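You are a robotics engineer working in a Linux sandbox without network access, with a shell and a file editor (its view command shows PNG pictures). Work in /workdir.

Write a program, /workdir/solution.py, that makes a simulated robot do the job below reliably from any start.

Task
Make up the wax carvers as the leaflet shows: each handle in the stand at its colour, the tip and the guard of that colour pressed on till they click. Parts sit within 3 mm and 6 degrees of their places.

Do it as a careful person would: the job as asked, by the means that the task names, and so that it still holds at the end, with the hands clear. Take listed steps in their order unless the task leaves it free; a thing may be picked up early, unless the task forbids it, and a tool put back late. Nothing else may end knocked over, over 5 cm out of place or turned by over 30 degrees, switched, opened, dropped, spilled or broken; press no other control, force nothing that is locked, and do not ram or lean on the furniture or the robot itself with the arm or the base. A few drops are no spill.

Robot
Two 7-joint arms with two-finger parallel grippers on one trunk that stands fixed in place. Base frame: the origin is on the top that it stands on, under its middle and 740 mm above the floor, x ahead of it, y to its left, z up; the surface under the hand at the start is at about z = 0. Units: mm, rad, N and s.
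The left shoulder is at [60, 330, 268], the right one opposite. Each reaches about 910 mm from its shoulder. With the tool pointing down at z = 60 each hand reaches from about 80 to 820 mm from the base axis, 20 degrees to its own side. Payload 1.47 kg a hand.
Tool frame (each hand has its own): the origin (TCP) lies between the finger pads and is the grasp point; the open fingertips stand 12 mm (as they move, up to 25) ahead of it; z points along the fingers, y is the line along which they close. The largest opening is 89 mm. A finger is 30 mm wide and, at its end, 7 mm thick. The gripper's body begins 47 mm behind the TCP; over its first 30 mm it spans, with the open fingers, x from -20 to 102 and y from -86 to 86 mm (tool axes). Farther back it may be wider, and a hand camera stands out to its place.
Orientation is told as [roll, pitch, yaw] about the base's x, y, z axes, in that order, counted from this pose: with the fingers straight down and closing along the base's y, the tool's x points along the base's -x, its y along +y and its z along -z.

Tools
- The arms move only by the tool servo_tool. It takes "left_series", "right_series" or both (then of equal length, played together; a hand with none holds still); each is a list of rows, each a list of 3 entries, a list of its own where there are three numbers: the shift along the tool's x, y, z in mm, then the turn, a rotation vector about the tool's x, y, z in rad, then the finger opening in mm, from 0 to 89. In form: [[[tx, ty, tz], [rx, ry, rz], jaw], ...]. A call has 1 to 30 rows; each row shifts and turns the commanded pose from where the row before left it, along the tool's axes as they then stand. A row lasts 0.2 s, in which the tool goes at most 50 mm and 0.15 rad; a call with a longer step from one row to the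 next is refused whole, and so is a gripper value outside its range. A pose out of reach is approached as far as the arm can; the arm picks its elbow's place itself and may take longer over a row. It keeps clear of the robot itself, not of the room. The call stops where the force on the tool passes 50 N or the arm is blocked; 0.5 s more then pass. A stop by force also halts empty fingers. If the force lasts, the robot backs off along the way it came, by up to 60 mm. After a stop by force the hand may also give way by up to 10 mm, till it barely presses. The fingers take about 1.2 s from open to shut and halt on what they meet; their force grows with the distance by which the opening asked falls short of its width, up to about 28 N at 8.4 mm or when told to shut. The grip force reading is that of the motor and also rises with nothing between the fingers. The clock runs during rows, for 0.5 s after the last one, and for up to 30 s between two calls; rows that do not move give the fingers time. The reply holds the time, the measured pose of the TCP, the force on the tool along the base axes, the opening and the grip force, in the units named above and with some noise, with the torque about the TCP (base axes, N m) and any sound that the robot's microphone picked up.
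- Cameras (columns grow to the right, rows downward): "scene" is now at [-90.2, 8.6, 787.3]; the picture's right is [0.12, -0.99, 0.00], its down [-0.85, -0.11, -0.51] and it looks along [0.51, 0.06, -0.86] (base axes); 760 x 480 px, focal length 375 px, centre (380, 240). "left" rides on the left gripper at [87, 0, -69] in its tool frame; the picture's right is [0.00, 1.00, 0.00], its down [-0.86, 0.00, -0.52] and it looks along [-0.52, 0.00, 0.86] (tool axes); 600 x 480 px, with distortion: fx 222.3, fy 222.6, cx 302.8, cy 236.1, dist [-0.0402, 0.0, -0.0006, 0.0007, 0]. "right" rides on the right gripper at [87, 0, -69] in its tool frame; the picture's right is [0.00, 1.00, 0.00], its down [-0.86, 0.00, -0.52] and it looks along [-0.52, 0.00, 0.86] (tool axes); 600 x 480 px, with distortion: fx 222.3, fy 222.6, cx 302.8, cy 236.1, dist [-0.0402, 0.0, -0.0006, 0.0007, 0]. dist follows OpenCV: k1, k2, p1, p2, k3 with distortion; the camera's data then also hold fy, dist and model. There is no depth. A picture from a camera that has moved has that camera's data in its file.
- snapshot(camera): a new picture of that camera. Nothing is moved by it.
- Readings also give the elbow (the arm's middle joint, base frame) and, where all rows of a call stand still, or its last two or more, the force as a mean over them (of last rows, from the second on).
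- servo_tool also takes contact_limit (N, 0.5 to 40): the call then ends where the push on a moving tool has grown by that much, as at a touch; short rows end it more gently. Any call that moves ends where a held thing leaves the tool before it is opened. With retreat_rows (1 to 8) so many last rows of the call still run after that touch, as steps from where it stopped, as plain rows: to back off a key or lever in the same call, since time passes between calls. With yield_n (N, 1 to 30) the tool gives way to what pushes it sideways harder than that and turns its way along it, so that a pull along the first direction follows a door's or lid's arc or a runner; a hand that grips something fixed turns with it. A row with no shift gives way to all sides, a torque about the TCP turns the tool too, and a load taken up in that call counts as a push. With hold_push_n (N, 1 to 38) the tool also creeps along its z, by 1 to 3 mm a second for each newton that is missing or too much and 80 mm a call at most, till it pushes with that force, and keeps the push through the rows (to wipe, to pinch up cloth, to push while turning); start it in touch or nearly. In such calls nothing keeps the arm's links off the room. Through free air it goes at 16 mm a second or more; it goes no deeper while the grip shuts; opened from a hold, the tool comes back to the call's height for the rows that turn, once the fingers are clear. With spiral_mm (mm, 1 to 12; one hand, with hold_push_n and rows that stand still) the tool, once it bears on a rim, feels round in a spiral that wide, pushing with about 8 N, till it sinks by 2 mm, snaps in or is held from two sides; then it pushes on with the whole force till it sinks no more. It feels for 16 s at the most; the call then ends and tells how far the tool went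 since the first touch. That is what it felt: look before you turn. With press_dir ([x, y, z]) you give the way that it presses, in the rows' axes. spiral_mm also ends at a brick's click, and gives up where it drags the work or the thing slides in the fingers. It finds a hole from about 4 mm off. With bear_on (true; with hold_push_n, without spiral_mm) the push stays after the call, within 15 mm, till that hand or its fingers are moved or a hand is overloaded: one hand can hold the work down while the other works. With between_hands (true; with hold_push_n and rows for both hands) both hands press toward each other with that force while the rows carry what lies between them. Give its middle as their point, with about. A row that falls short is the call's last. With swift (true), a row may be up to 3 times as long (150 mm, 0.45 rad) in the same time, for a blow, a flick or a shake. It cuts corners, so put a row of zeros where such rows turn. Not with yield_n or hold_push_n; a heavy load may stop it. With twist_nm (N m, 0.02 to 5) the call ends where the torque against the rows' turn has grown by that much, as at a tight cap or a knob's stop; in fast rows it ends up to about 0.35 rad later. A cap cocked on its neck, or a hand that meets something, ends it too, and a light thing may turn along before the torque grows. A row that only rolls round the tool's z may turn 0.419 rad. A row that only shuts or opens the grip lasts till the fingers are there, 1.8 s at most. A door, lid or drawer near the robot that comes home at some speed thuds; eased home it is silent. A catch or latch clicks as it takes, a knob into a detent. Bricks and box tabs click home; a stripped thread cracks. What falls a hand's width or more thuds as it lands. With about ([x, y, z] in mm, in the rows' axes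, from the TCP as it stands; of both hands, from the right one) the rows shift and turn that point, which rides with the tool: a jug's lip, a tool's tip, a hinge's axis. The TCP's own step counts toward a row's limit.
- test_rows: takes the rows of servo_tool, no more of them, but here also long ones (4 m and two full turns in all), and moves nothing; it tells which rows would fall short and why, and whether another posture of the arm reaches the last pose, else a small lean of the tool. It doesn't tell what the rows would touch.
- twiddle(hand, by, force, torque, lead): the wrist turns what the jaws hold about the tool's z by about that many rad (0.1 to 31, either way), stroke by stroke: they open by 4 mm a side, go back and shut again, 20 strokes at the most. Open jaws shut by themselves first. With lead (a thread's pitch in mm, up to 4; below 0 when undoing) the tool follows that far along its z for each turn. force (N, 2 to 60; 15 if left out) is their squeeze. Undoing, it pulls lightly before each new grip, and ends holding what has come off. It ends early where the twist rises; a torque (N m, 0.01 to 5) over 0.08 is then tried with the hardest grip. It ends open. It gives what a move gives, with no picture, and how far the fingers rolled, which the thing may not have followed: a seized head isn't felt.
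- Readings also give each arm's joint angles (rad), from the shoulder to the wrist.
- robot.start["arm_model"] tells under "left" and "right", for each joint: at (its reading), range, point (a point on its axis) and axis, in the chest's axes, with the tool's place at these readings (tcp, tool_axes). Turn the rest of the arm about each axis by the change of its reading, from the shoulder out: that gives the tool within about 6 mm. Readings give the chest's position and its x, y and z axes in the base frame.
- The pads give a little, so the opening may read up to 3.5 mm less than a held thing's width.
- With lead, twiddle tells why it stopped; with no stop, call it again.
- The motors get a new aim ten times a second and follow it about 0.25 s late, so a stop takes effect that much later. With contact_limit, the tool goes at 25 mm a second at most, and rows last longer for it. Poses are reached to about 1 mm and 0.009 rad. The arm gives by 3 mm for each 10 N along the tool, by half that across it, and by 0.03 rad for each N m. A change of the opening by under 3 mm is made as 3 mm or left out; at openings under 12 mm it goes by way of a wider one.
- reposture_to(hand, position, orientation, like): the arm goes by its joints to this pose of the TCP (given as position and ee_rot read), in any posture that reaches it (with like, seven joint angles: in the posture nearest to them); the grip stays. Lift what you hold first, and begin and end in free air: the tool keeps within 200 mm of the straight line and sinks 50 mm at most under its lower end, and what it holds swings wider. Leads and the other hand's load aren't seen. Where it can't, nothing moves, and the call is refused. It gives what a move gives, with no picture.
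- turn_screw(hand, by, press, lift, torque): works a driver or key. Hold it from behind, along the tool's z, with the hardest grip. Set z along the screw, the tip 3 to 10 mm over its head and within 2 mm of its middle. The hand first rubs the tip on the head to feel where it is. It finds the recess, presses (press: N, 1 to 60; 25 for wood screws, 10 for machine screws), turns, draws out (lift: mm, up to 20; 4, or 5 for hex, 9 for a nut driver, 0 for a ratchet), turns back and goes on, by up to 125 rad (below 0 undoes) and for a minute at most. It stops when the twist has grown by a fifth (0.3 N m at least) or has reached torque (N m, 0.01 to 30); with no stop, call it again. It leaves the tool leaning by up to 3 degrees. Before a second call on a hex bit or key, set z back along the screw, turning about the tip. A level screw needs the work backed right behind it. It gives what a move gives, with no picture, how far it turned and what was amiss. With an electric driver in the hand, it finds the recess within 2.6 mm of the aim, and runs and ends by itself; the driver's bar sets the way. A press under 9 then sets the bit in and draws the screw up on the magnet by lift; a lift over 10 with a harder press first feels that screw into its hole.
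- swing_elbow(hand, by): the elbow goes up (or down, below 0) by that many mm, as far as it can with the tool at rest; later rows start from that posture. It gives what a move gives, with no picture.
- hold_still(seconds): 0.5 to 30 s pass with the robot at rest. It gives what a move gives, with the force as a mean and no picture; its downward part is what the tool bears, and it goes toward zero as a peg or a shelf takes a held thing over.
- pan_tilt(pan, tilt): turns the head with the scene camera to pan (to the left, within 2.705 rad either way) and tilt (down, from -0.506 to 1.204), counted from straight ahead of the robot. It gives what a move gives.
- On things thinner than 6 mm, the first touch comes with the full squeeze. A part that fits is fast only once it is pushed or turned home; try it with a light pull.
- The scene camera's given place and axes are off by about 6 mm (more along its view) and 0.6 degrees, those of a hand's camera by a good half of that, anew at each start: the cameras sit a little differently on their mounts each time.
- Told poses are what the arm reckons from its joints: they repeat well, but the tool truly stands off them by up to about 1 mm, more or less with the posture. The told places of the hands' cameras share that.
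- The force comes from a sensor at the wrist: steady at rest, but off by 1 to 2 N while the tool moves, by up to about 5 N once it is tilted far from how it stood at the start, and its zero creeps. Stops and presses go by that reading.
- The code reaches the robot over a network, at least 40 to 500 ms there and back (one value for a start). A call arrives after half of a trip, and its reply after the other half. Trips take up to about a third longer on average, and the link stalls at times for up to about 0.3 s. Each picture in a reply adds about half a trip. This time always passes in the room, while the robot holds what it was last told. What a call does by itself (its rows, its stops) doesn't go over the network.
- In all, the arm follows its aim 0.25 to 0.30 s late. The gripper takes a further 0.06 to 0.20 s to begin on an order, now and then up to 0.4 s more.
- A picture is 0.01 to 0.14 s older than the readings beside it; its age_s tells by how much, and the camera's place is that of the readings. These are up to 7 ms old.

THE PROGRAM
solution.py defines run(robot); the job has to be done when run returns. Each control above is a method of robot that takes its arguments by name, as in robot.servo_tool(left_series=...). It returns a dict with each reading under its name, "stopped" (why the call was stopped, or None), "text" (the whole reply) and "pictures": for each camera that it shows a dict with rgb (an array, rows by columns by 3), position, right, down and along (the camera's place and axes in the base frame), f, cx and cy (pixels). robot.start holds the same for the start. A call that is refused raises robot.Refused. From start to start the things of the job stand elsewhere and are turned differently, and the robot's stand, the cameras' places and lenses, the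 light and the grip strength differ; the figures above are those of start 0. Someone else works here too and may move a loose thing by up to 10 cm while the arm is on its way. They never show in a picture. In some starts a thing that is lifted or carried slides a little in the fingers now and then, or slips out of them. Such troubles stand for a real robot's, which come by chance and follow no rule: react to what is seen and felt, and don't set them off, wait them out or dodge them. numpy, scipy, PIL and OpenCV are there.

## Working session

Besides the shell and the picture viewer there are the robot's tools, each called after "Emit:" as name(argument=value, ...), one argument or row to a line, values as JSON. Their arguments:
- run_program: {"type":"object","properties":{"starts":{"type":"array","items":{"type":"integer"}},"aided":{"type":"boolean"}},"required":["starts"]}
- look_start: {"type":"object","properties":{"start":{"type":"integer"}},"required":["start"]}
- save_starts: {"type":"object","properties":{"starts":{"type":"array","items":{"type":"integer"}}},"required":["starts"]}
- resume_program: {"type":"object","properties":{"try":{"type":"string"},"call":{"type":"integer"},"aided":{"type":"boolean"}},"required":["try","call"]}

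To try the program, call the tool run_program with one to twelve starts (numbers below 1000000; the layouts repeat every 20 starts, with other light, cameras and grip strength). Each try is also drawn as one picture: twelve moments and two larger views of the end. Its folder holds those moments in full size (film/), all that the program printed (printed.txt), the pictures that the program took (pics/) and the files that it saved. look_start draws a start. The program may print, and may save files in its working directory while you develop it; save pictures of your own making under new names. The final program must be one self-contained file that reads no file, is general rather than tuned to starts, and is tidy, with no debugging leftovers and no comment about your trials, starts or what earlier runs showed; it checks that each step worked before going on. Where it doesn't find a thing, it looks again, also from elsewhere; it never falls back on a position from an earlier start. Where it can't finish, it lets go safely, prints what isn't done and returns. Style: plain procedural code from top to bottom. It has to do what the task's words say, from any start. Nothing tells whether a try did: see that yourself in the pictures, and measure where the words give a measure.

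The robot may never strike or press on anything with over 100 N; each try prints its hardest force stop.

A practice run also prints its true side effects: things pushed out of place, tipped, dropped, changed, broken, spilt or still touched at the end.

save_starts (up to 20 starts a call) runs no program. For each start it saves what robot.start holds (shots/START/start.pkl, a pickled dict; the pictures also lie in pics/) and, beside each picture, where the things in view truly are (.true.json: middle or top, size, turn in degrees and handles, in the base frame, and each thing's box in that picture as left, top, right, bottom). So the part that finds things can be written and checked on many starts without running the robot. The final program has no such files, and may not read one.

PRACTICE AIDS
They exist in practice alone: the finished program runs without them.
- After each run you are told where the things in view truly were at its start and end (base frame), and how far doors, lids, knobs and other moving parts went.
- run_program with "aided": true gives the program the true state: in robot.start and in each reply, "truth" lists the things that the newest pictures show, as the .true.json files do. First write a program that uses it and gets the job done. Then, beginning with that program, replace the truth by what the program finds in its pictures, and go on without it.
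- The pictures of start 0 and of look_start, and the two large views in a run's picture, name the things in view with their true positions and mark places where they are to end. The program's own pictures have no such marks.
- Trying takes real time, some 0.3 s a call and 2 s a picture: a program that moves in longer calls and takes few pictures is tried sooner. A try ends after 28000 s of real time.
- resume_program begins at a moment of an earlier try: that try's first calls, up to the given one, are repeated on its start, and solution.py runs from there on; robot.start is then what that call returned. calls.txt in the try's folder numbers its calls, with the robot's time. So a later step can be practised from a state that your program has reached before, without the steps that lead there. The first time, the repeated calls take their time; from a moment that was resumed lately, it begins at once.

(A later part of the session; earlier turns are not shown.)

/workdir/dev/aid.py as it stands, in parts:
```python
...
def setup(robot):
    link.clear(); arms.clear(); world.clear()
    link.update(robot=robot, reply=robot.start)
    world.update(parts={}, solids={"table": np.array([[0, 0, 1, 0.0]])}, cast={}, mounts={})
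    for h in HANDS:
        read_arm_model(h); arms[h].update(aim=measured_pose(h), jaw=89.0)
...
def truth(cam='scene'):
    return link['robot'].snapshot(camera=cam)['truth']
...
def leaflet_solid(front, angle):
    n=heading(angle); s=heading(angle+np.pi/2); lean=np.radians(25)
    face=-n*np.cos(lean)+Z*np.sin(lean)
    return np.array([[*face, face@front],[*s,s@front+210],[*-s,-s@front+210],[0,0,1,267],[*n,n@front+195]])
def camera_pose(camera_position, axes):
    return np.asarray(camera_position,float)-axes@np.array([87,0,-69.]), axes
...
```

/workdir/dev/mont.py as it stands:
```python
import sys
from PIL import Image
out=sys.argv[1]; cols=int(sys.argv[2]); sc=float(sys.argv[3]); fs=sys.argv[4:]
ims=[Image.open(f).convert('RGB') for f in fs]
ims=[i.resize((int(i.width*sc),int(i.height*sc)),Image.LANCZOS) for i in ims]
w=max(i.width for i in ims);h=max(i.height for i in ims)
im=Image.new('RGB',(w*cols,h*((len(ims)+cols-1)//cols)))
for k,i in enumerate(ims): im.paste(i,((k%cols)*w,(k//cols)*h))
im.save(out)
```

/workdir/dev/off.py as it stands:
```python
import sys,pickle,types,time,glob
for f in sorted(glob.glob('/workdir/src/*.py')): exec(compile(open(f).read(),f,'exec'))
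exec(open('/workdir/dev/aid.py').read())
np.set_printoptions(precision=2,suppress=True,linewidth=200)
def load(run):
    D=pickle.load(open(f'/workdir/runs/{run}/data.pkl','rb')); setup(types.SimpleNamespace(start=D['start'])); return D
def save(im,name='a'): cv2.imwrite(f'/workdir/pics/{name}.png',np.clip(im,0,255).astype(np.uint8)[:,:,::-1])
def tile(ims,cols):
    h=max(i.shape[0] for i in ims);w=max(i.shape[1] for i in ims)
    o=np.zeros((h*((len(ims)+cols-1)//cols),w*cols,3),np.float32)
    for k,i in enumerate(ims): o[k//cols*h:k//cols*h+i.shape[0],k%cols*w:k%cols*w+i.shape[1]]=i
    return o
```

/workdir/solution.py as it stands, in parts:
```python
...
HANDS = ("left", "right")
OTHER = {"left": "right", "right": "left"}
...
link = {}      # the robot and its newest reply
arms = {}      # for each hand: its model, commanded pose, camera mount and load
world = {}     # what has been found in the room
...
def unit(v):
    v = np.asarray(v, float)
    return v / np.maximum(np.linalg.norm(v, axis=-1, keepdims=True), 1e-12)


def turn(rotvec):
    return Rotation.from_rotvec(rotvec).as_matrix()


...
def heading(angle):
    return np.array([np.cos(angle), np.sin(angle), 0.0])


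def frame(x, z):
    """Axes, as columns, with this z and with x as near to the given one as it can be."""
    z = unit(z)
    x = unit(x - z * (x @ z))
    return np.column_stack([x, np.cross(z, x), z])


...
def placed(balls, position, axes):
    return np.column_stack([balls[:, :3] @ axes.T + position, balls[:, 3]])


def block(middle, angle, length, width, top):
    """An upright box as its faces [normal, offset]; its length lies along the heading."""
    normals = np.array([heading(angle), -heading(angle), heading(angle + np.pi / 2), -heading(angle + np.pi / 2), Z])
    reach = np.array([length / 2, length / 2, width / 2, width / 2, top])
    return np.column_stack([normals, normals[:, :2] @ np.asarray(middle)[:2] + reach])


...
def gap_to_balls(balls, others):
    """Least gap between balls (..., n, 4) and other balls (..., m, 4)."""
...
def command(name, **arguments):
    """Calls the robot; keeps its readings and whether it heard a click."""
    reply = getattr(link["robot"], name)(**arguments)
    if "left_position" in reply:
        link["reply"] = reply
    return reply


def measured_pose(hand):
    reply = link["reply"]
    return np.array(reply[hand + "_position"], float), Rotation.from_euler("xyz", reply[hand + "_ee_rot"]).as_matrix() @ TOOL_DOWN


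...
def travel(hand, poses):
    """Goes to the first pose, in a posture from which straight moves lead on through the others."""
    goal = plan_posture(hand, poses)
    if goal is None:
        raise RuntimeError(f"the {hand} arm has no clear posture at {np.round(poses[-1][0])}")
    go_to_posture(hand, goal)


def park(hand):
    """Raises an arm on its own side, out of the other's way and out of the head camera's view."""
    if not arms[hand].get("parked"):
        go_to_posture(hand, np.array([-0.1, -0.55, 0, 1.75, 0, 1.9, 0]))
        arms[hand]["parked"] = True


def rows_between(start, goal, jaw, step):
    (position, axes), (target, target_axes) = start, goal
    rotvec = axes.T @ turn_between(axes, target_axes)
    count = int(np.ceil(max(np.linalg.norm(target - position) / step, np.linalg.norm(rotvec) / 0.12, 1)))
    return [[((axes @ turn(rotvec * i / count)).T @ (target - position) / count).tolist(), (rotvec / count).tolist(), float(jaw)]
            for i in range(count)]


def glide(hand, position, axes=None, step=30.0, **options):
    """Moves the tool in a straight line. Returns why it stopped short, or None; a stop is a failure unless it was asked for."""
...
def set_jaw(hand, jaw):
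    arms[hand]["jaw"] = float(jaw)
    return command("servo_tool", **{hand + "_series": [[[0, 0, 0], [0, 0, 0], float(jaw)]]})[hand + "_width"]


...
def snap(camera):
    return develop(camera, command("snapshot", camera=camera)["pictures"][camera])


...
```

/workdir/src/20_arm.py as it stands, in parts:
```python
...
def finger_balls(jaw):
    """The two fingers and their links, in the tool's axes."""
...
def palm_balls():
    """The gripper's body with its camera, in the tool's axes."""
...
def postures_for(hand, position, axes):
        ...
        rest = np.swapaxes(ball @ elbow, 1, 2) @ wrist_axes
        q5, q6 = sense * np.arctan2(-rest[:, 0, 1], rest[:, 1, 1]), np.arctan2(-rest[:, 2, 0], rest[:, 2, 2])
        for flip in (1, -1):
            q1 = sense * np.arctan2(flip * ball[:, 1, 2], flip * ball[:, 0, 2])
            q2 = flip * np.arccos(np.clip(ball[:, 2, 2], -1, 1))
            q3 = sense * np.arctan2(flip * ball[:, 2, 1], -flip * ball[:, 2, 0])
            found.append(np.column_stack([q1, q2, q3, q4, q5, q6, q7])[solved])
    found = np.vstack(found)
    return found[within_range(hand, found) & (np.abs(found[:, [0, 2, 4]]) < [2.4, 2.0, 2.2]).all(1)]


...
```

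View /workdir/pics/a.png

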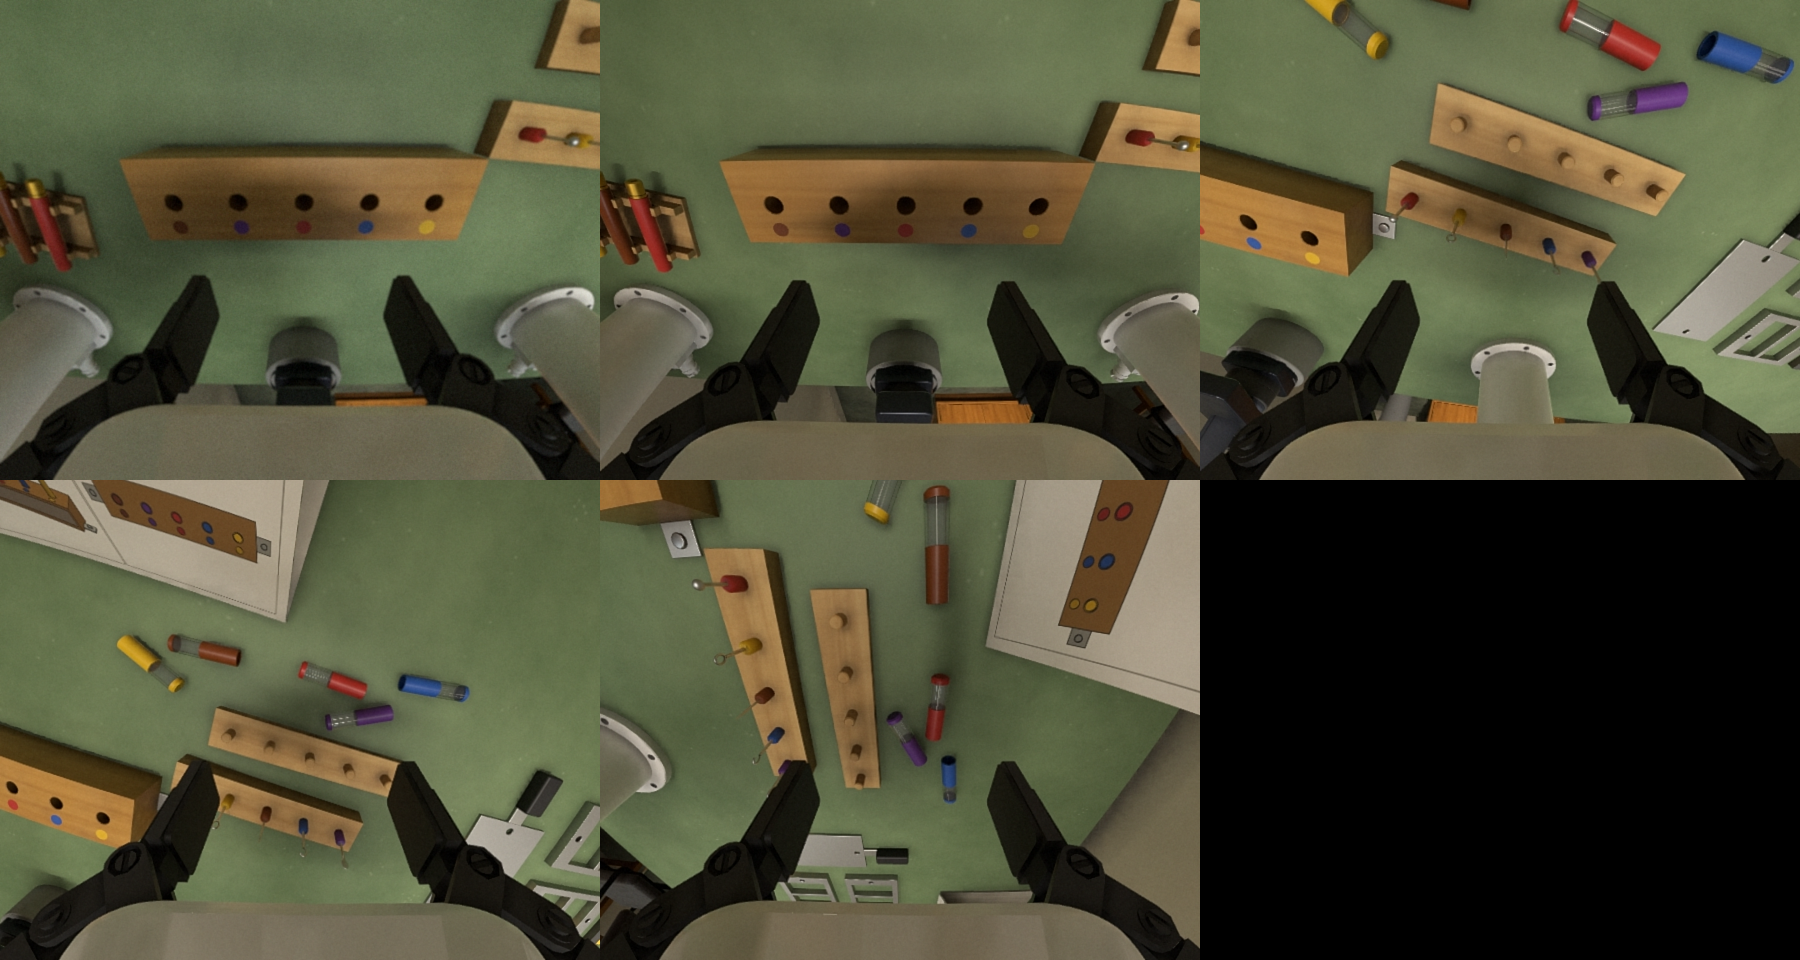

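```bash
cd /workdir && python3 - <<'E'
import json
for s in (1,):
    for t in json.load(open(f'shots/{s}/pics/000_scene.true.json'))['things']: print(t['name'],t['centre'],t['yaw'],t['tilt'])
exec(open('/workdir/dev/off.py').read())
D=load('005_start1')
seen={}
for d in D['data']:
    for t in d['truth']: seen[(t['name'],tuple(t['centre']))]=(t['yaw'],t['tilt'])
for k,v in seen.items(): print(k,v)
ims=[d['pic']['rgb'].astype(np.float32) for d in D['data'] if d['tag'] in('handles1','handles0','tips','guards0','guards1','parked')]
save(tile(ims,3))
E
```

```text
needle carver handle [376.0, 218.0, 23.0] -62.0 90
spoon carver handle [325.0, 313.0, 23.0] -62.0 90
ball carver handle [393.0, 186.0, 23.0] -62.0 90
hook carver handle [341.0, 282.0, 23.0] -62.0 90
loop carver handle [359.0, 249.0, 23.0] -62.0 90
needle tip [203.0, -198.0, 36.0] -86.0 0
tip guard [301.0, -238.0, 16.0] -156.0 107
spoon tip [209.0, -278.0, 36.0] -86.0 0
tip guard [241.0, -308.0, 8.0] 173.0 90
ball tip [198.0, -118.0, 34.0] -86.0 0
tip guard [263.0, -271.0, 8.0] -3.0 90
hook tip [206.0, -238.0, 36.0] -86.0 0
tip guard [324.0, -360.0, 8.0] -35.0 89
loop tip [201.0, -158.0, 36.0] -86.0 0
tip guard [480.0, -205.0, 8.0] -92.0 90
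guard board [317.0, -276.0, 14.0] -117.0 0
('needle carver handle', (376.0, 218.0, 23.0)) (-62.0, 90)
('spoon carver handle', (325.0, 313.0, 23.0)) (-62.0, 90)
('ball carver handle', (393.0, 186.0, 23.0)) (-62.0, 90)
('hook carver handle', (341.0, 282.0, 23.0)) (-62.0, 90)
('loop carver handle', (359.0, 249.0, 23.0)) (-62.0, 90)
('needle tip', (203.0, -198.0, 36.0)) (-86.0, 0)
('tip guard', (301.0, -238.0, 16.0)) (-156.0, 107)
('spoon tip', (209.0, -278.0, 36.0)) (-86.0, 0)
('tip guard', (241.0, -308.0, 8.0)) (173.0, 90)
('ball tip', (198.0, -118.0, 34.0)) (-86.0, 0)
('tip guard', (263.0, -271.0, 8.0)) (-3.0, 90)
('hook tip', (206.0, -238.0, 36.0)) (-86.0, 0)
('tip guard', (324.0, -360.0, 8.0)) (-35.0, 89)
('loop tip', (201.0, -158.0, 36.0)) (-86.0, 0)
('tip guard', (480.0, -205.0, 8.0)) (-92.0, 90)
('handle rest', (354.0, 247.0, 11.0)) (-62.0, 0)
('carver set leaflet', (579.0, 23.0, 133.0)) (-87.0, 0)
('tip block', (203.0, -198.0, 10.0)) (-86.0, 0)
('guard board', (317.0, -276.0, 14.0)) (-117.0, 0)
```

View /workdir/pics/a.png

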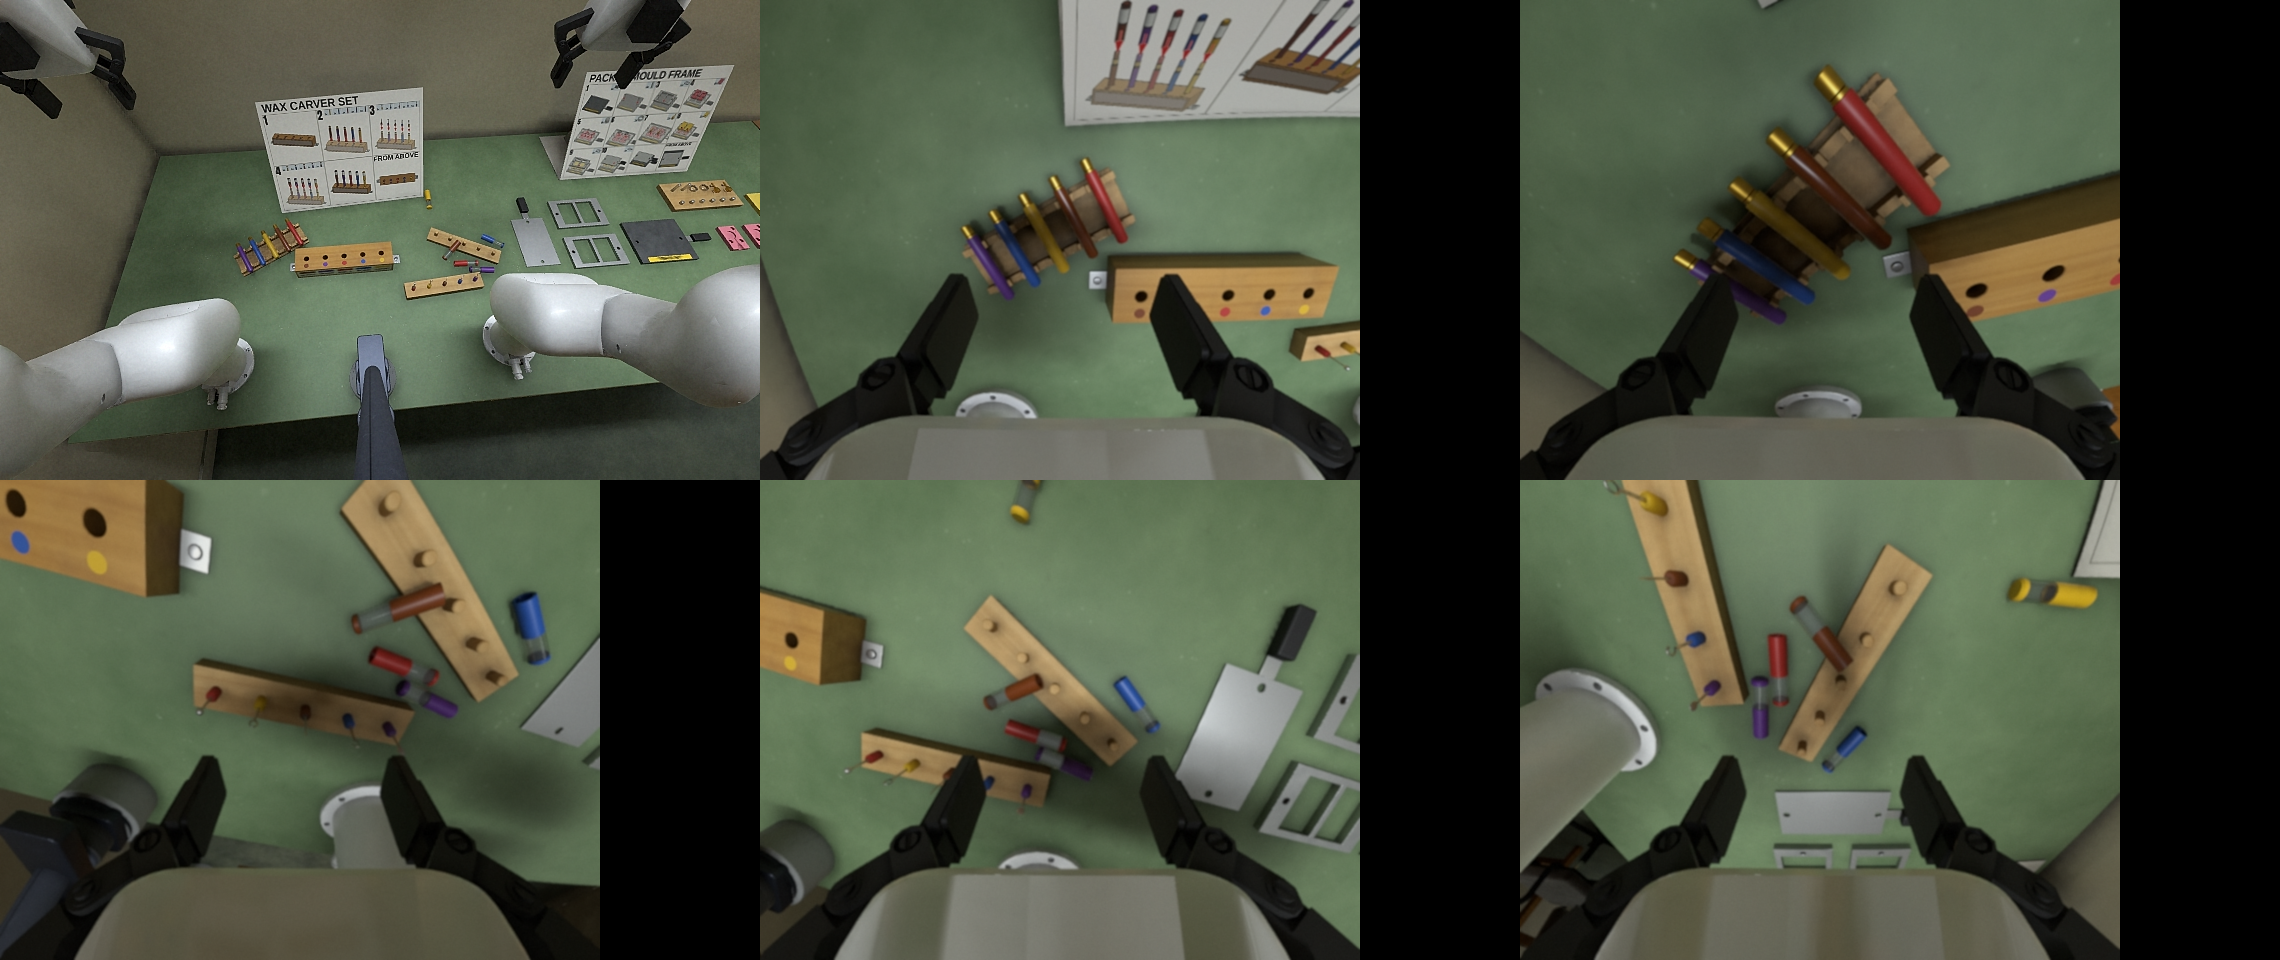

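```bash
cd /workdir && sed -i 's/< \[2.4, 2.0, 2.2\]/< [2.4, 2.0, 1.7]/' src/20_arm.py && cat > dev/exp2.py <<'E'
def short(h,tag=''):
    r=link['reply']
    print(tag,h,'p',r[h+'_position'],'rot',r[h+'_ee_rot'],'F',r[h+'_ft_force'],'T',r[h+'_ft_torque'],'w',r[h+'_width'],'t',r['clock'],'stop',r['stopped'])
    extra=[l for l in r['text'].split('\n') if not any(k in l for k in('joint','elbow','chest','head pan','ee_rot','_position','_ft_','_width','_grip_force','clock'))]
    if extra: print('     ',' | '.join(extra))
def tr(cam,key):
    for t in truth(cam):
        if key in t['name']: print('   T',cam,t['name'],t['centre'],t['yaw'],t['tilt'],t['foot_top_z'])
def pick_lying(h,foot,axis,s,side,depth,jaw):
    axes=frame(side*axis,-Z); p=foot+s*axis+depth*Z
    set_jaw(h,jaw); travel(h,[(p+70*Z,axes),(p,axes)]); snap(h)
    glide(h,p+15*Z,axes); glide(h,p,axes,contact_limit=8); short(h,'down')
    set_jaw(h,0); short(h,'shut'); glide(h,p+80*Z); short(h,'up'); snap(h)
    return axes.T@(foot-p), axes.T@axis
def hand_over(g,foot_g,axis_g,grip,jaw,perp):
    t=OTHER[g]; sg=1 if g=='left' else -1; c=np.sqrt(.5)
    a=np.array([0,-sg*c,c]); zg=np.array([0,-sg*c,-c]); P=np.array([310,0,280.])
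    ga=frame(a*axis_g[0],zg); gp=P-ga@(foot_g+grip*axis_g)
    ta=frame(X if perp else zg,-a)
    print('gap',gap_to_balls(placed(np.vstack([palm_balls(),finger_balls(jaw)]),P,ta),placed(np.vstack([palm_balls(),finger_balls(15)]),gp,ga)))
    travel(g,[(gp,ga),(gp-50*zg,ga)]); short(g,'present')
    set_jaw(t,jaw)
    travel(t,[(P+70*a,ta)]); snap(t); snap(g); snap('scene')
    print(link['robot'].test_rows(**{t+'_series':rows_between(arms[t]['aim'],(P,ta),jaw,30)})['text'])
    glide(t,P+40*a,ta); glide(t,P,ta,contact_limit=6); short(t,'at'); snap(t); snap(g)
    set_jaw(t,0); short(t,'shut'); short(g,'giver')
    set_jaw(g,jaw+5); short(t,'released'); glide(g,gp-50*zg); snap(g); snap(t)
    park(g); return t
def run(robot):
    setup(robot)
    st=np.array([295,49.5,44])
    world['solids'].update(stand=block(st,np.pi/2,290,64,46),left=np.array([[0,-1,0,-(st[1]+570)]]),back=np.array([[-1,0,0,-(st[0]+425)]]),
        leaflet=leaflet_solid(np.array([st[0]+195,st[1]-25,0]),0.05))
    for h in HANDS: park(h)
    a=heading(np.radians(28)); foot=np.array([341,282,23])-48.5*a
    fg,ag=pick_lying('left',foot,a,43,1,15,30)
    h=hand_over('left',fg,ag,87,30,False)
    hole=st+[0,-48,0]; ax=frame(X,-Z)
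    travel(h,[(hole+(87+30)*Z,ax),(hole+45*Z,ax)]); snap(h); tr(h,'hook c')
    glide(h,hole+92*Z); snap(h)
    glide(h,hole+35*Z,contact_limit=6); short(h,'in'); tr(h,'hook c')
    set_jaw(h,35); short(h,'open'); glide(h,hole+130*Z); tr(h,'hook c')
    park(h)
E
cat src/[1-4]*.py dev/aid.py dev/exp2.py > solution.py
```

```text
(no output)
```

Emit:
run_program(
  starts=[1],
  aided=true,
)

```text
start 1: the program ran to its end; ended at 44 s after 38 calls; force stops 0; side effects: none; picture: runs/006_start1/film.png
truly, at the start (base frame, mm): needle carver handle middle [376.0, 218.0, 23.0], turned -62.0 degrees; spoon carver handle middle [325.0, 313.0, 23.0], turned -62.0 degrees; ball carver handle middle [393.0, 186.0, 23.0], turned -62.0 degrees; hook carver handle middle [341.0, 282.0, 23.0], turned -62.0 degrees; loop carver handle middle [359.0, 249.0, 23.0], turned -62.0 degrees; needle tip middle [203.0, -198.0, 36.0], turned -86.0 degrees; tip guard middle [301.0, -238.0, 16.0], turned -156.0 degrees; spoon tip middle [209.0, -278.0, 36.0], turned -86.0 degrees; tip guard middle [241.0, -308.0, 8.0], turned 173.0 degrees; ball tip middle [198.0, -118.0, 34.0], turned -86.0 degrees; tip guard middle [263.0, -271.0, 8.0], turned -3.0 degrees; hook tip middle [206.0, -238.0, 36.0], turned -86.0 degrees; tip guard middle [324.0, -360.0, 8.0], turned -35.0 degrees; loop tip middle [201.0, -158.0, 36.0], turned -86.0 degrees; tip guard middle [480.0, -205.0, 8.0], turned -92.0 degrees; guard board middle [317.0, -276.0, 14.0], turned -117.0 degrees
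truly, at the end (base frame, mm): needle carver handle middle [375.0, 219.0, 23.0], turned -62.0 degrees; spoon carver handle middle [324.0, 314.0, 22.0], turned -62.0 degrees; ball carver handle middle [392.0, 187.0, 23.0], turned -62.0 degrees; hook carver handle middle [295.0, 2.0, 59.0], turned -96.0 degrees; loop carver handle middle [358.0, 251.0, 23.0], turned -62.0 degrees; needle tip middle [203.0, -198.0, 36.0], turned -86.0 degrees; tip guard middle [301.0, -238.0, 16.0], turned -156.0 degrees; tip guard middle [241.0, -308.0, 8.0], turned 173.0 degrees; ball tip middle [198.0, -118.0, 34.0], turned -86.0 degrees; tip guard middle [263.0, -271.0, 8.0], turned -3.0 degrees; tip guard middle [324.0, -360.0, 8.0], turned -35.0 degrees; loop tip middle [201.0, -158.0, 36.0], turned -86.0 degrees; tip guard middle [480.0, -205.0, 8.0], turned -92.0 degrees
down left p [335.9, 279.4, 38.0] rot [-0.004, 0.002, -2.656] F [0.2, -0.1, 0.1] T [0.0, 0.03, 0.0] w 30.4 t 13.0 stop None
shut left p [335.9, 279.4, 38.0] rot [-0.004, 0.002, -2.656] F [0.0, -0.1, 0.0] T [0.01, 0.02, -0.01] w 12.8 t 14.4 stop None
      left_mean force: [0.14, -0.05, 0.03] | right_mean force: [0.35, 0.0, -0.17]
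up left p [335.6, 279.3, 118.3] rot [-0.002, 0.003, -2.656] F [0.4, -0.2, 0.2] T [0.03, 0.04, 0.0] w 12.8 t 15.6 stop None
gap 5.122346163838603
present left p [309.6, 41.4, 259.2] rot [0.002, 0.787, 1.569] F [-1.8, -0.2, 0.6] T [0.07, -0.17, 0.17] w 12.8 t 18.9 stop None
every row is in reach
at right p [310.2, 0.0, 280.0] rot [0.0, -0.789, 1.569] F [-0.2, 0.0, 0.3] T [-0.05, -0.02, -0.03] w 30.0 t 26.8 stop None
shut right p [310.1, -0.1, 280.1] rot [0.0, -0.789, 1.569] F [-0.6, -0.1, 0.4] T [-0.03, -0.03, -0.03] w 12.8 t 28.4 stop None
      left_mean force: [-1.5, -0.11, 0.74] | right_mean force: [-0.43, -0.01, 0.41]
giver left p [310.1, 41.5, 259.5] rot [0.002, 0.787, 1.571] F [-1.2, -0.1, 0.7] T [0.09, -0.17, 0.18] w 12.8 t 28.4 stop None
      left_mean force: [-1.5, -0.11, 0.74] | right_mean force: [-0.43, -0.01, 0.41]
released right p [310.3, -0.1, 280.0] rot [0.0, -0.789, 1.569] F [-0.2, 0.0, 0.5] T [-0.06, -0.03, -0.04] w 12.8 t 29.6 stop None
      left_mean force: [-1.59, -0.1, 0.88] | right_mean force: [-0.31, -0.05, 0.35]
   T right hook carver handle [296.0, 2.0, 123.0] -94.0 0 [74.0, 171.0]
in right p [295.2, 1.8, 96.8] rot [-0.002, -0.001, 3.142] F [0.1, 0.7, 0.4] T [0.05, 0.01, 0.0] w 12.8 t 38.6 stop stopped in row 2 (right hand): the force on the tool changed by as much as was asked; the commanded pose now lies on the row's line, as far along as the tool got
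      stopped in row 2 (right hand): the force on the tool changed by as much as was asked; the commanded pose now lies on the row's line, as far along as the tool got
   T right hook carver handle [296.0, 2.0, 59.0] -96.0 1 [10.0, 107.0]
open right p [295.2, 1.8, 96.7] rot [-0.002, -0.001, 3.142] F [0.1, 0.0, 0.1] T [0.0, 0.01, 0.0] w 34.8 t 39.9 stop None
      left_mean force: [0.11, 0.14, -0.1] | right_mean force: [0.12, 0.18, 0.19]
   T right hook carver handle [295.0, 2.0, 59.0] -96.0 0 [10.0, 107.0]
```

```bash
cd /workdir && cat runs/006_start1/calls.txt | cut -c1-110 | tail -22; ls runs/006_start1/pics | grep png | tr '\n' ' '; python3 dev/mont.py pics/a.png 4 0.8 $(ls runs/006_start1/pics/*.png | grep -v 000_ | head -12)
```

```text
17 23.8 s test_rows
18 24.6 s servo_tool
19 26.8 s servo_tool
20 26.8 s snapshot
21 26.9 s snapshot
22 28.4 s servo_tool
23 29.6 s servo_tool
24 30.5 s servo_tool
25 30.6 s snapshot
26 30.7 s snapshot
27 33.0 s reposture_to
28 34.9 s reposture_to
29 34.9 s snapshot
30 35.0 s snapshot
31 35.9 s servo_tool
32 35.9 s snapshot
33 38.6 s servo_tool
34 38.6 s snapshot
35 39.9 s servo_tool
36 41.0 s servo_tool
37 41.1 s snapshot
38 43.8 s reposture_to
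000_left.png 000_right.png 000_scene.png 006_left.png 012_left.png 017_right.png 018_left.png 019_scene.png 023_right.png 024_left.png 029_left.png 030_right.png 034_right.png 035_right.png 037_right.png 039_right.png 043_right.png 
```

View /workdir/pics/a.png

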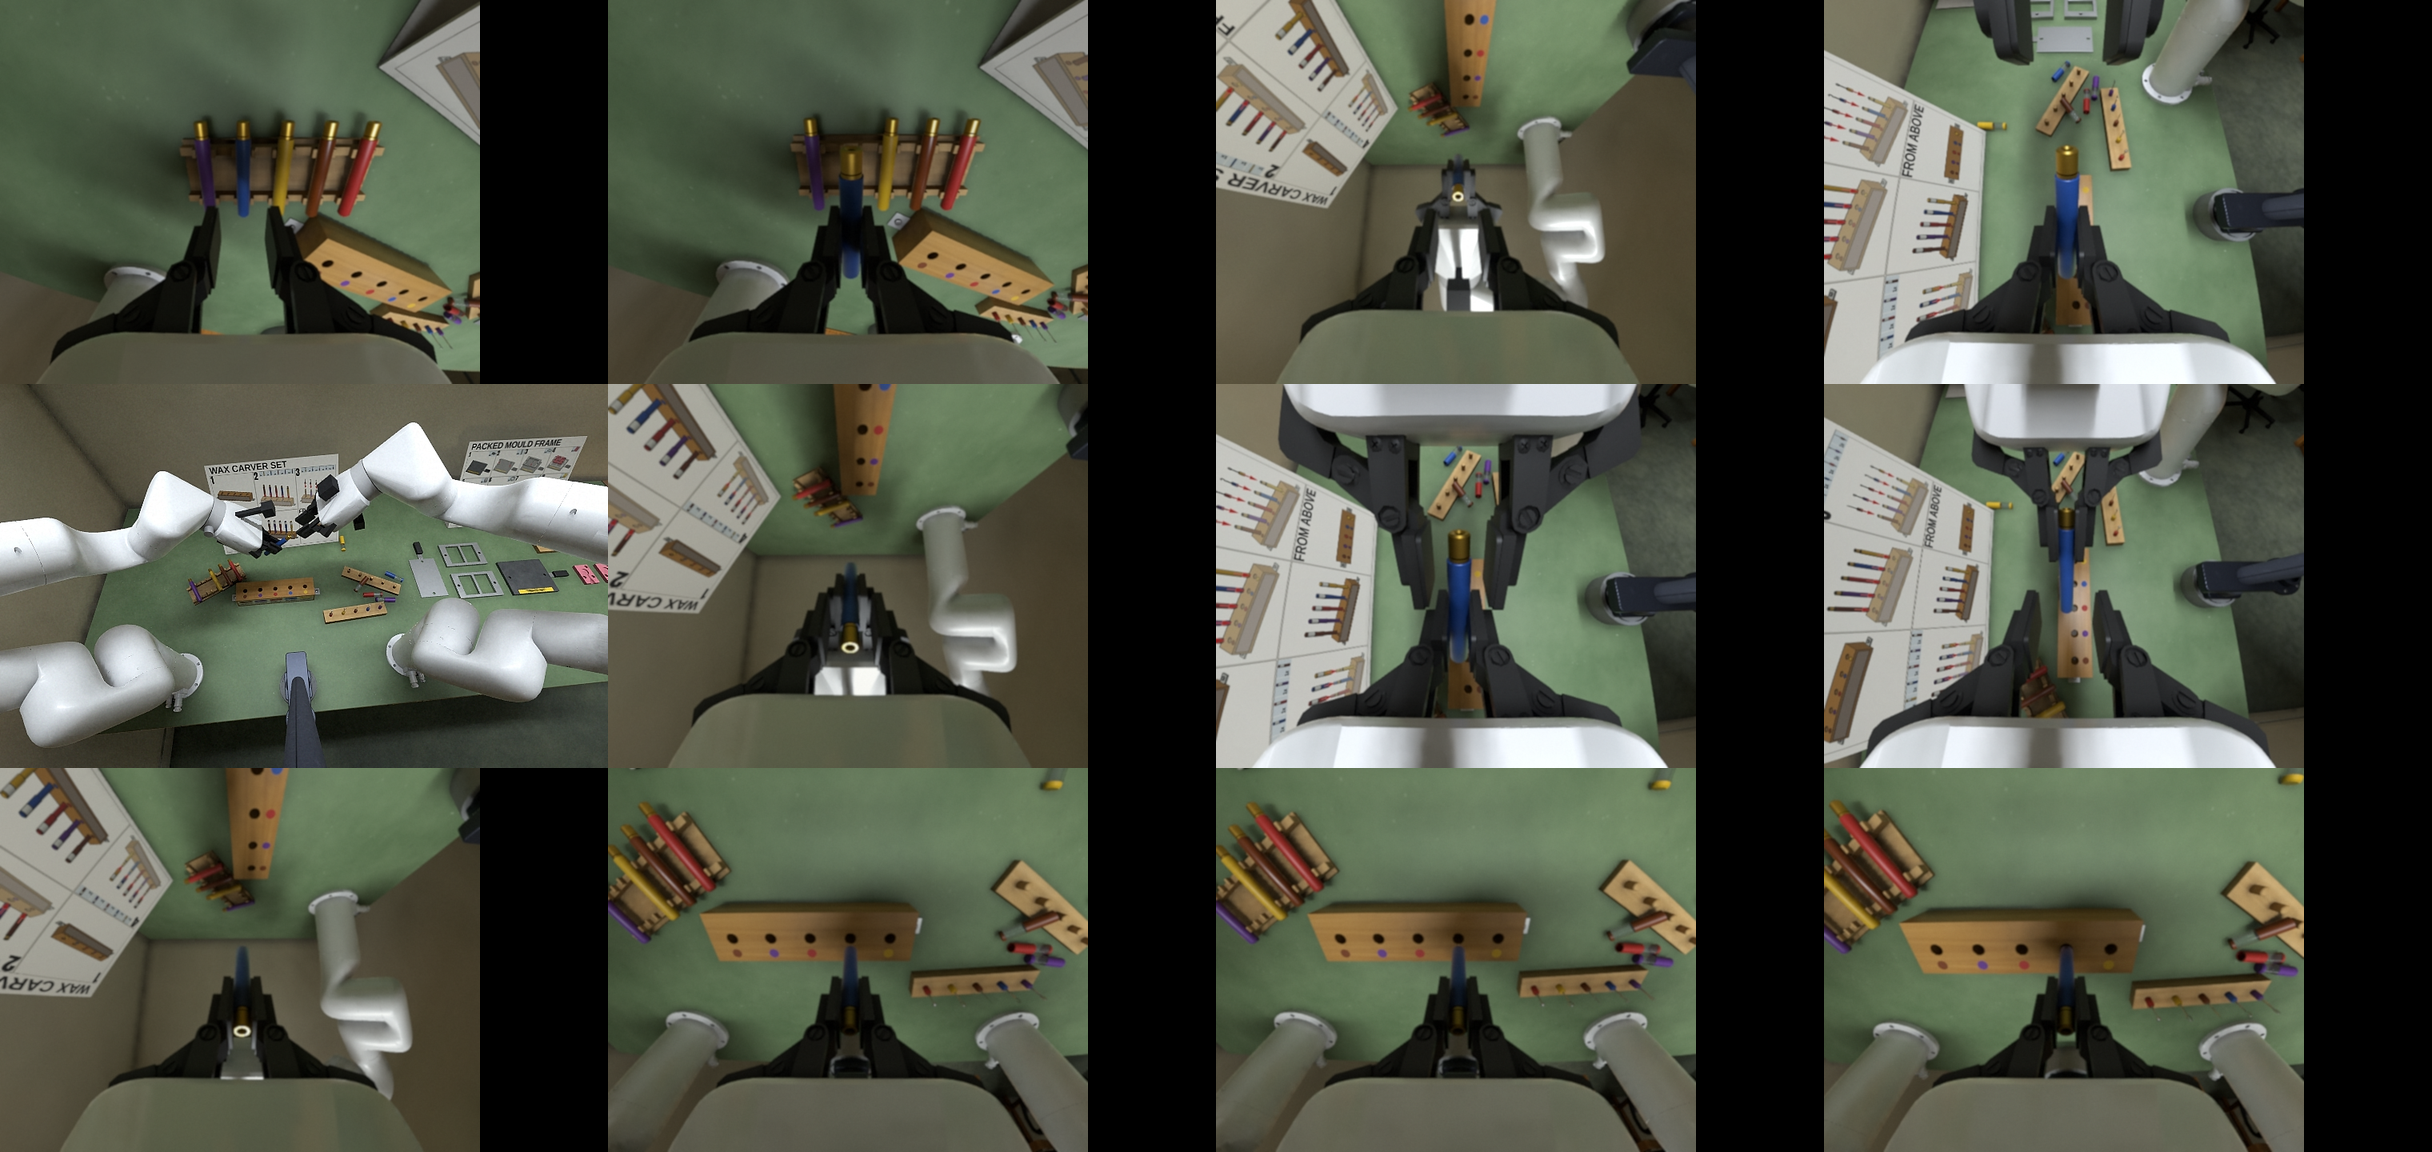

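```bash
cd /workdir && python3 - <<'E'
s=open('dev/aid.py').read()
s=s.replace("    link.update(robot=robot, reply=robot.start)\n","    link.update(robot=robot, reply=robot.start)\n    if 'arm_model' not in robot.start: robot.start['arm_model']=pickle.load(open('/workdir/shots/1/start.pkl','rb'))['arm_model']\n")
open('dev/aid.py','w').write(s)
s=open('dev/exp2.py').read()
lib=s[:s.index('def run(robot)')]
open('dev/explib.py','w').write(lib+'''
def room1():
    st=np.array([295,49.5,44])
    world['solids'].update(stand=block(st,np.pi/2,290,64,46),left=np.array([[0,-1,0,-(st[1]+570)]]),back=np.array([[-1,0,0,-(st[0]+425)]]),
        leaflet=leaflet_solid(np.array([st[0]+195,st[1]-25,0]),0.05))
    return st
def keep(cam,tag):
    r=link['robot'].snapshot(camera=cam); DATA.append(dict(tag=tag,cam=cam,pic=r['pictures'][cam],truth=r['truth'],reply={k:v for k,v in link['reply'].items() if k not in('pictures','truth')}))
    pickle.dump(dict(data=DATA,start=link['robot'].start),open('data.pkl','wb'))
    return r['truth']
DATA=[]
def show(T,key,near=None):
    for t in T:
        if key in t['name'] and (near is None or np.linalg.norm(np.array(t['centre'][:2])-near[:2])<20): print('   T',t['name'],t['centre'],t['yaw'],t['tilt'],t['foot_top_z'])
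def look_from(h,cam,target,up=Z):
    al=unit(target-cam); ri=unit(np.cross(al,up)); dn=np.cross(al,ri)
    C=np.array([[0,1,0],[-0.855,0,-0.519],[-0.519,0,0.855]]).T
    ax=Rotation.from_matrix(np.column_stack([ri,dn,al])@C.T).as_matrix()
    return camera_pose(cam,ax)
''')
E
cat > dev/exp3.py <<'E'
def run(robot):
    setup(robot); st=room1(); hole=st+[0,-48,0]
    world['parts']['h']=dict(kind='handle',foot=np.array([295,1.5,10.]),axis=Z)
    h='left'; ax=frame(X,-Z); p=np.array([206,-238,46.5])
    set_jaw(h,28); travel(h,[(p+70*Z,ax),(p,ax)]); keep(h,'above tip')
    glide(h,p+20*Z); keep(h,'over tip'); glide(h,p,contact_limit=6); short(h,'down'); set_jaw(h,0); short(h,'shut')
    glide(h,p+20*Z,contact_limit=15); short(h,'pull'); glide(h,p+70*Z); show(keep(h,'held'),'hook t')
    top=np.array([295,1.5,107.]); tcp=top+37.5*Z
    travel(h,[(tcp+30*Z,ax),(tcp-15*Z,ax)]); glide(h,tcp+6*Z)
    set_jaw('right',89)
    def fr(c,t): 
        z=unit(t-c); return z
    pose=camera_pose(top+[0,-135,5],frame(Z,Y)@turn(0.3*Y))
    try: travel('right',[pose])
    except RuntimeError as e: print(e)
    show(keep('right','side tip'),'hook'); keep(h,'own tip')
    glide(h,tcp-14*Z,contact_limit=4); short(h,'touch'); show(keep('right','touch'),'hook')
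    r=command('servo_tool',left_series=[[[0,0,0],[0,0,0],0]]*10,hold_push_n=10); short(h,'push10'); show(keep('right','p10'),'hook')
    r=command('servo_tool',left_series=[[[0,0,0],[0,0,0],0]]*10,hold_push_n=25); short(h,'push25'); show(keep('right','p25'),'hook')
    r=command('servo_tool',left_series=[[[0,0,0],[0,0,0],0]]*10,hold_push_n=36); short(h,'push36'); show(keep('right','p36'),'hook')
    arms[h]['aim']=measured_pose(h)
    set_jaw(h,30); short(h,'open'); glide(h,tcp+60*Z); show(keep('right','done'),'hook')
    park('right'); park('left')
E
cat src/[1-4]*.py dev/aid.py dev/explib.py dev/exp3.py > solution.py
```

```text
(no output)
```

Emit:
resume_program(
  try="006_start1",
  call=38,
  aided=true,
)

```text
start 1: the program ran to its end; ended at 76 s after 28 calls; force stops 0; side effects: none; picture: runs/007_start1/film.png
truly, at the start (base frame, mm): needle carver handle middle [376.0, 218.0, 23.0], turned -62.0 degrees; spoon carver handle middle [325.0, 313.0, 23.0], turned -62.0 degrees; ball carver handle middle [393.0, 186.0, 23.0], turned -62.0 degrees; hook carver handle middle [341.0, 282.0, 23.0], turned -62.0 degrees; loop carver handle middle [359.0, 249.0, 23.0], turned -62.0 degrees; needle tip middle [203.0, -198.0, 36.0], turned -86.0 degrees; tip guard middle [301.0, -238.0, 16.0], turned -156.0 degrees; spoon tip middle [209.0, -278.0, 36.0], turned -86.0 degrees; tip guard middle [241.0, -308.0, 8.0], turned 173.0 degrees; ball tip middle [198.0, -118.0, 34.0], turned -86.0 degrees; tip guard middle [263.0, -271.0, 8.0], turned -3.0 degrees; hook tip middle [206.0, -238.0, 36.0], turned -86.0 degrees; tip guard middle [324.0, -360.0, 8.0], turned -35.0 degrees; loop tip middle [201.0, -158.0, 36.0], turned -86.0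 degrees; tip guard middle [480.0, -205.0, 8.0], turned -92.0 degrees; guard board middle [317.0, -276.0, 14.0], turned -117.0 degrees
truly, at the end (base frame, mm): needle carver handle middle [375.0, 219.0, 23.0], turned -62.0 degrees; spoon carver handle middle [324.0, 314.0, 22.0], turned -62.0 degrees; ball carver handle middle [392.0, 187.0, 23.0], turned -62.0 degrees; hook carver handle middle [295.0, 2.0, 59.0], turned -102.0 degrees; loop carver handle middle [358.0, 251.0, 23.0], turned -62.0 degrees; needle tip middle [203.0, -198.0, 36.0], turned -86.0 degrees; tip guard middle [301.0, -238.0, 16.0], turned -156.0 degrees; spoon tip middle [209.0, -278.0, 36.0], turned -86.0 degrees; tip guard middle [241.0, -308.0, 8.0], turned 173.0 degrees; ball tip middle [198.0, -118.0, 34.0], turned -86.0 degrees; tip guard middle [263.0, -271.0, 8.0], turned -3.0 degrees; hook tip middle [295.0, 3.0, 123.0], turned -80.0 degrees; tip guard middle [324.0, -360.0, 8.0], turned -35.0 degrees; loop tip middle [201.0, -158.0, 36.0], turned -86.0 degrees; tip guard middle [480.0, -205.0, 8.0], turned -92.0 degrees
top None
shut left p [205.9, -238.0, 46.6] rot [0.0, -0.002, -3.142] F [0.0, -0.3, 0.0] T [0.05, -0.01, 0.01] w 10.0 t 52.7 stop None
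      left_mean force: [-0.11, -0.32, -0.08] | right_mean force: [0.18, -0.1, -0.26]
pull left p [206.0, -237.7, 66.3] rot [0.0, -0.002, -3.142] F [-0.1, -0.2, -0.1] T [0.03, -0.01, -0.01] w 10.0 t 54.1 stop None
   T hook tip [206.0, -237.0, 106.0] -86.0 0 [79.0, 133.0]
the right arm has no clear posture at [295. -42.  49.]
   T hook carver handle [295.0, 2.0, 59.0] -96.0 0 [10.0, 107.0]
   T hook tip [295.0, 1.0, 140.0] -86.0 0 [113.0, 167.0]
touch left p [295.4, 1.4, 141.7] rot [-0.002, 0.0, 3.141] F [0.2, 0.1, -0.3] T [-0.01, 0.04, -0.01] w 10.0 t 61.1 stop stopped in row 1 (left hand): the force on the tool changed by as much as was asked; the commanded pose now lies on the row's line, as far along as the tool got
      stopped in row 1 (left hand): the force on the tool changed by as much as was asked; the commanded pose now lies on the row's line, as far along as the tool got
   T hook carver handle [295.0, 2.0, 61.0] -98.0 1 [13.0, 110.0]
   T hook tip [295.0, 1.0, 131.0] -86.0 0 [104.0, 158.0]
push10 left p [296.0, 0.1, 137.6] rot [0.004, 0.002, 3.141] F [-0.9, 0.4, 8.6] T [0.03, 0.04, -0.01] w 10.0 t 63.8 stop None
      left_mean force: [-0.97, 0.91, 8.33] | right_mean force: [0.25, -0.11, -0.04]
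   T hook carver handle [296.0, 1.0, 59.0] -99.0 2 [10.0, 107.0]
   T hook tip [296.0, 0.0, 127.0] -86.0 0 [100.0, 154.0]
push25 left p [297.0, -0.2, 130.3] rot [0.002, 0.004, 3.141] F [-4.6, 7.5, 25.1] T [0.28, 0.11, -0.03] w 10.0 t 66.4 stop None
      left_mean force: [-3.57, 6.07, 21.43] | right_mean force: [0.24, -0.14, -0.05] | heard: snap
   T hook carver handle [295.0, 1.0, 59.0] -99.0 2 [10.0, 107.0]
   T hook tip [297.0, 0.0, 123.0] -81.0 2 [96.0, 150.0]
push36 left p [297.4, -0.4, 130.0] rot [0.002, 0.004, 3.141] F [-7.7, 12.1, 36.0] T [0.42, 0.19, -0.03] w 10.0 t 69.1 stop None
      left_mean force: [-7.68, 11.94, 35.53] | right_mean force: [0.27, -0.18, -0.04]
   T hook carver handle [295.0, 1.0, 59.0] -101.0 2 [10.0, 107.0]
   T hook tip [297.0, -1.0, 123.0] -81.0 2 [96.0, 150.0]
open left p [297.3, 0.0, 130.3] rot [0.0, 0.004, -3.141] F [-0.1, -0.1, -0.1] T [0.02, -0.01, -0.01] w 29.6 t 71.3 stop None
      left_mean force: [-0.07, -0.02, -0.12] | right_mean force: [0.35, -0.14, -0.02]
   T hook carver handle [295.0, 2.0, 59.0] -102.0 0 [10.0, 107.0]
   T hook tip [295.0, 3.0, 123.0] -80.0 1 [96.0, 150.0]
```

```bash
cd /workdir && tail -3 runs/007_start1/calls.txt; cat > dev/exp4.py <<'E'
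def run(robot):
    setup(robot); st=room1(); hole=st+[0,-48,0]
    world['parts']['h']=dict(kind='handle',foot=np.array([295,1.5,10.]),axis=Z)
    world['parts']['t']=dict(kind='tip',foot=np.array([295,1.5,96.]),axis=Z)
    for h in HANDS: arms[h]['jaw']=link['reply'][h+'_width']
    a=heading(np.radians(-125)); foot=np.array([324,-360,8])-31.5*a
    fg,ag=pick_lying('right',foot,a,12,-1,18.5,34); keep('right','held')
    h=hand_over('right',fg,ag,56,34,True)
    ax=frame(X,-Z); top=np.array([295,1.5,0.]); 
    travel(h,[(top+(160+56)*Z,ax),(top+(90+56)*Z,ax)]); keep(h,'own')
    try: travel('right',[look_from('right',top+[0,-150,190],top+[0,0,150])])
    except RuntimeError as e: print(e)
    def s(tag): short(h,tag); T=keep('right',tag); show(T,'hook'); show(T,'guard',top)
    s('above')
    glide(h,top+(85+56)*Z,contact_limit=3); s('touch')
    for f in (10,20,36):
        r=command('servo_tool',left_series=[[[0,0,0],[0,0,0],0]]*10,hold_push_n=f); s(f'push{f}')
    arms[h]['aim']=measured_pose(h)
    set_jaw(h,34); glide(h,top+240*Z); s('done')
    park('left'); s('clear'); park('right')
E
cat src/[1-4]*.py dev/aid.py dev/explib.py dev/exp4.py > solution.py
```

```text
64 72.6 s snapshot
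65 73.4 s reposture_to
66 75.7 s reposture_to
```

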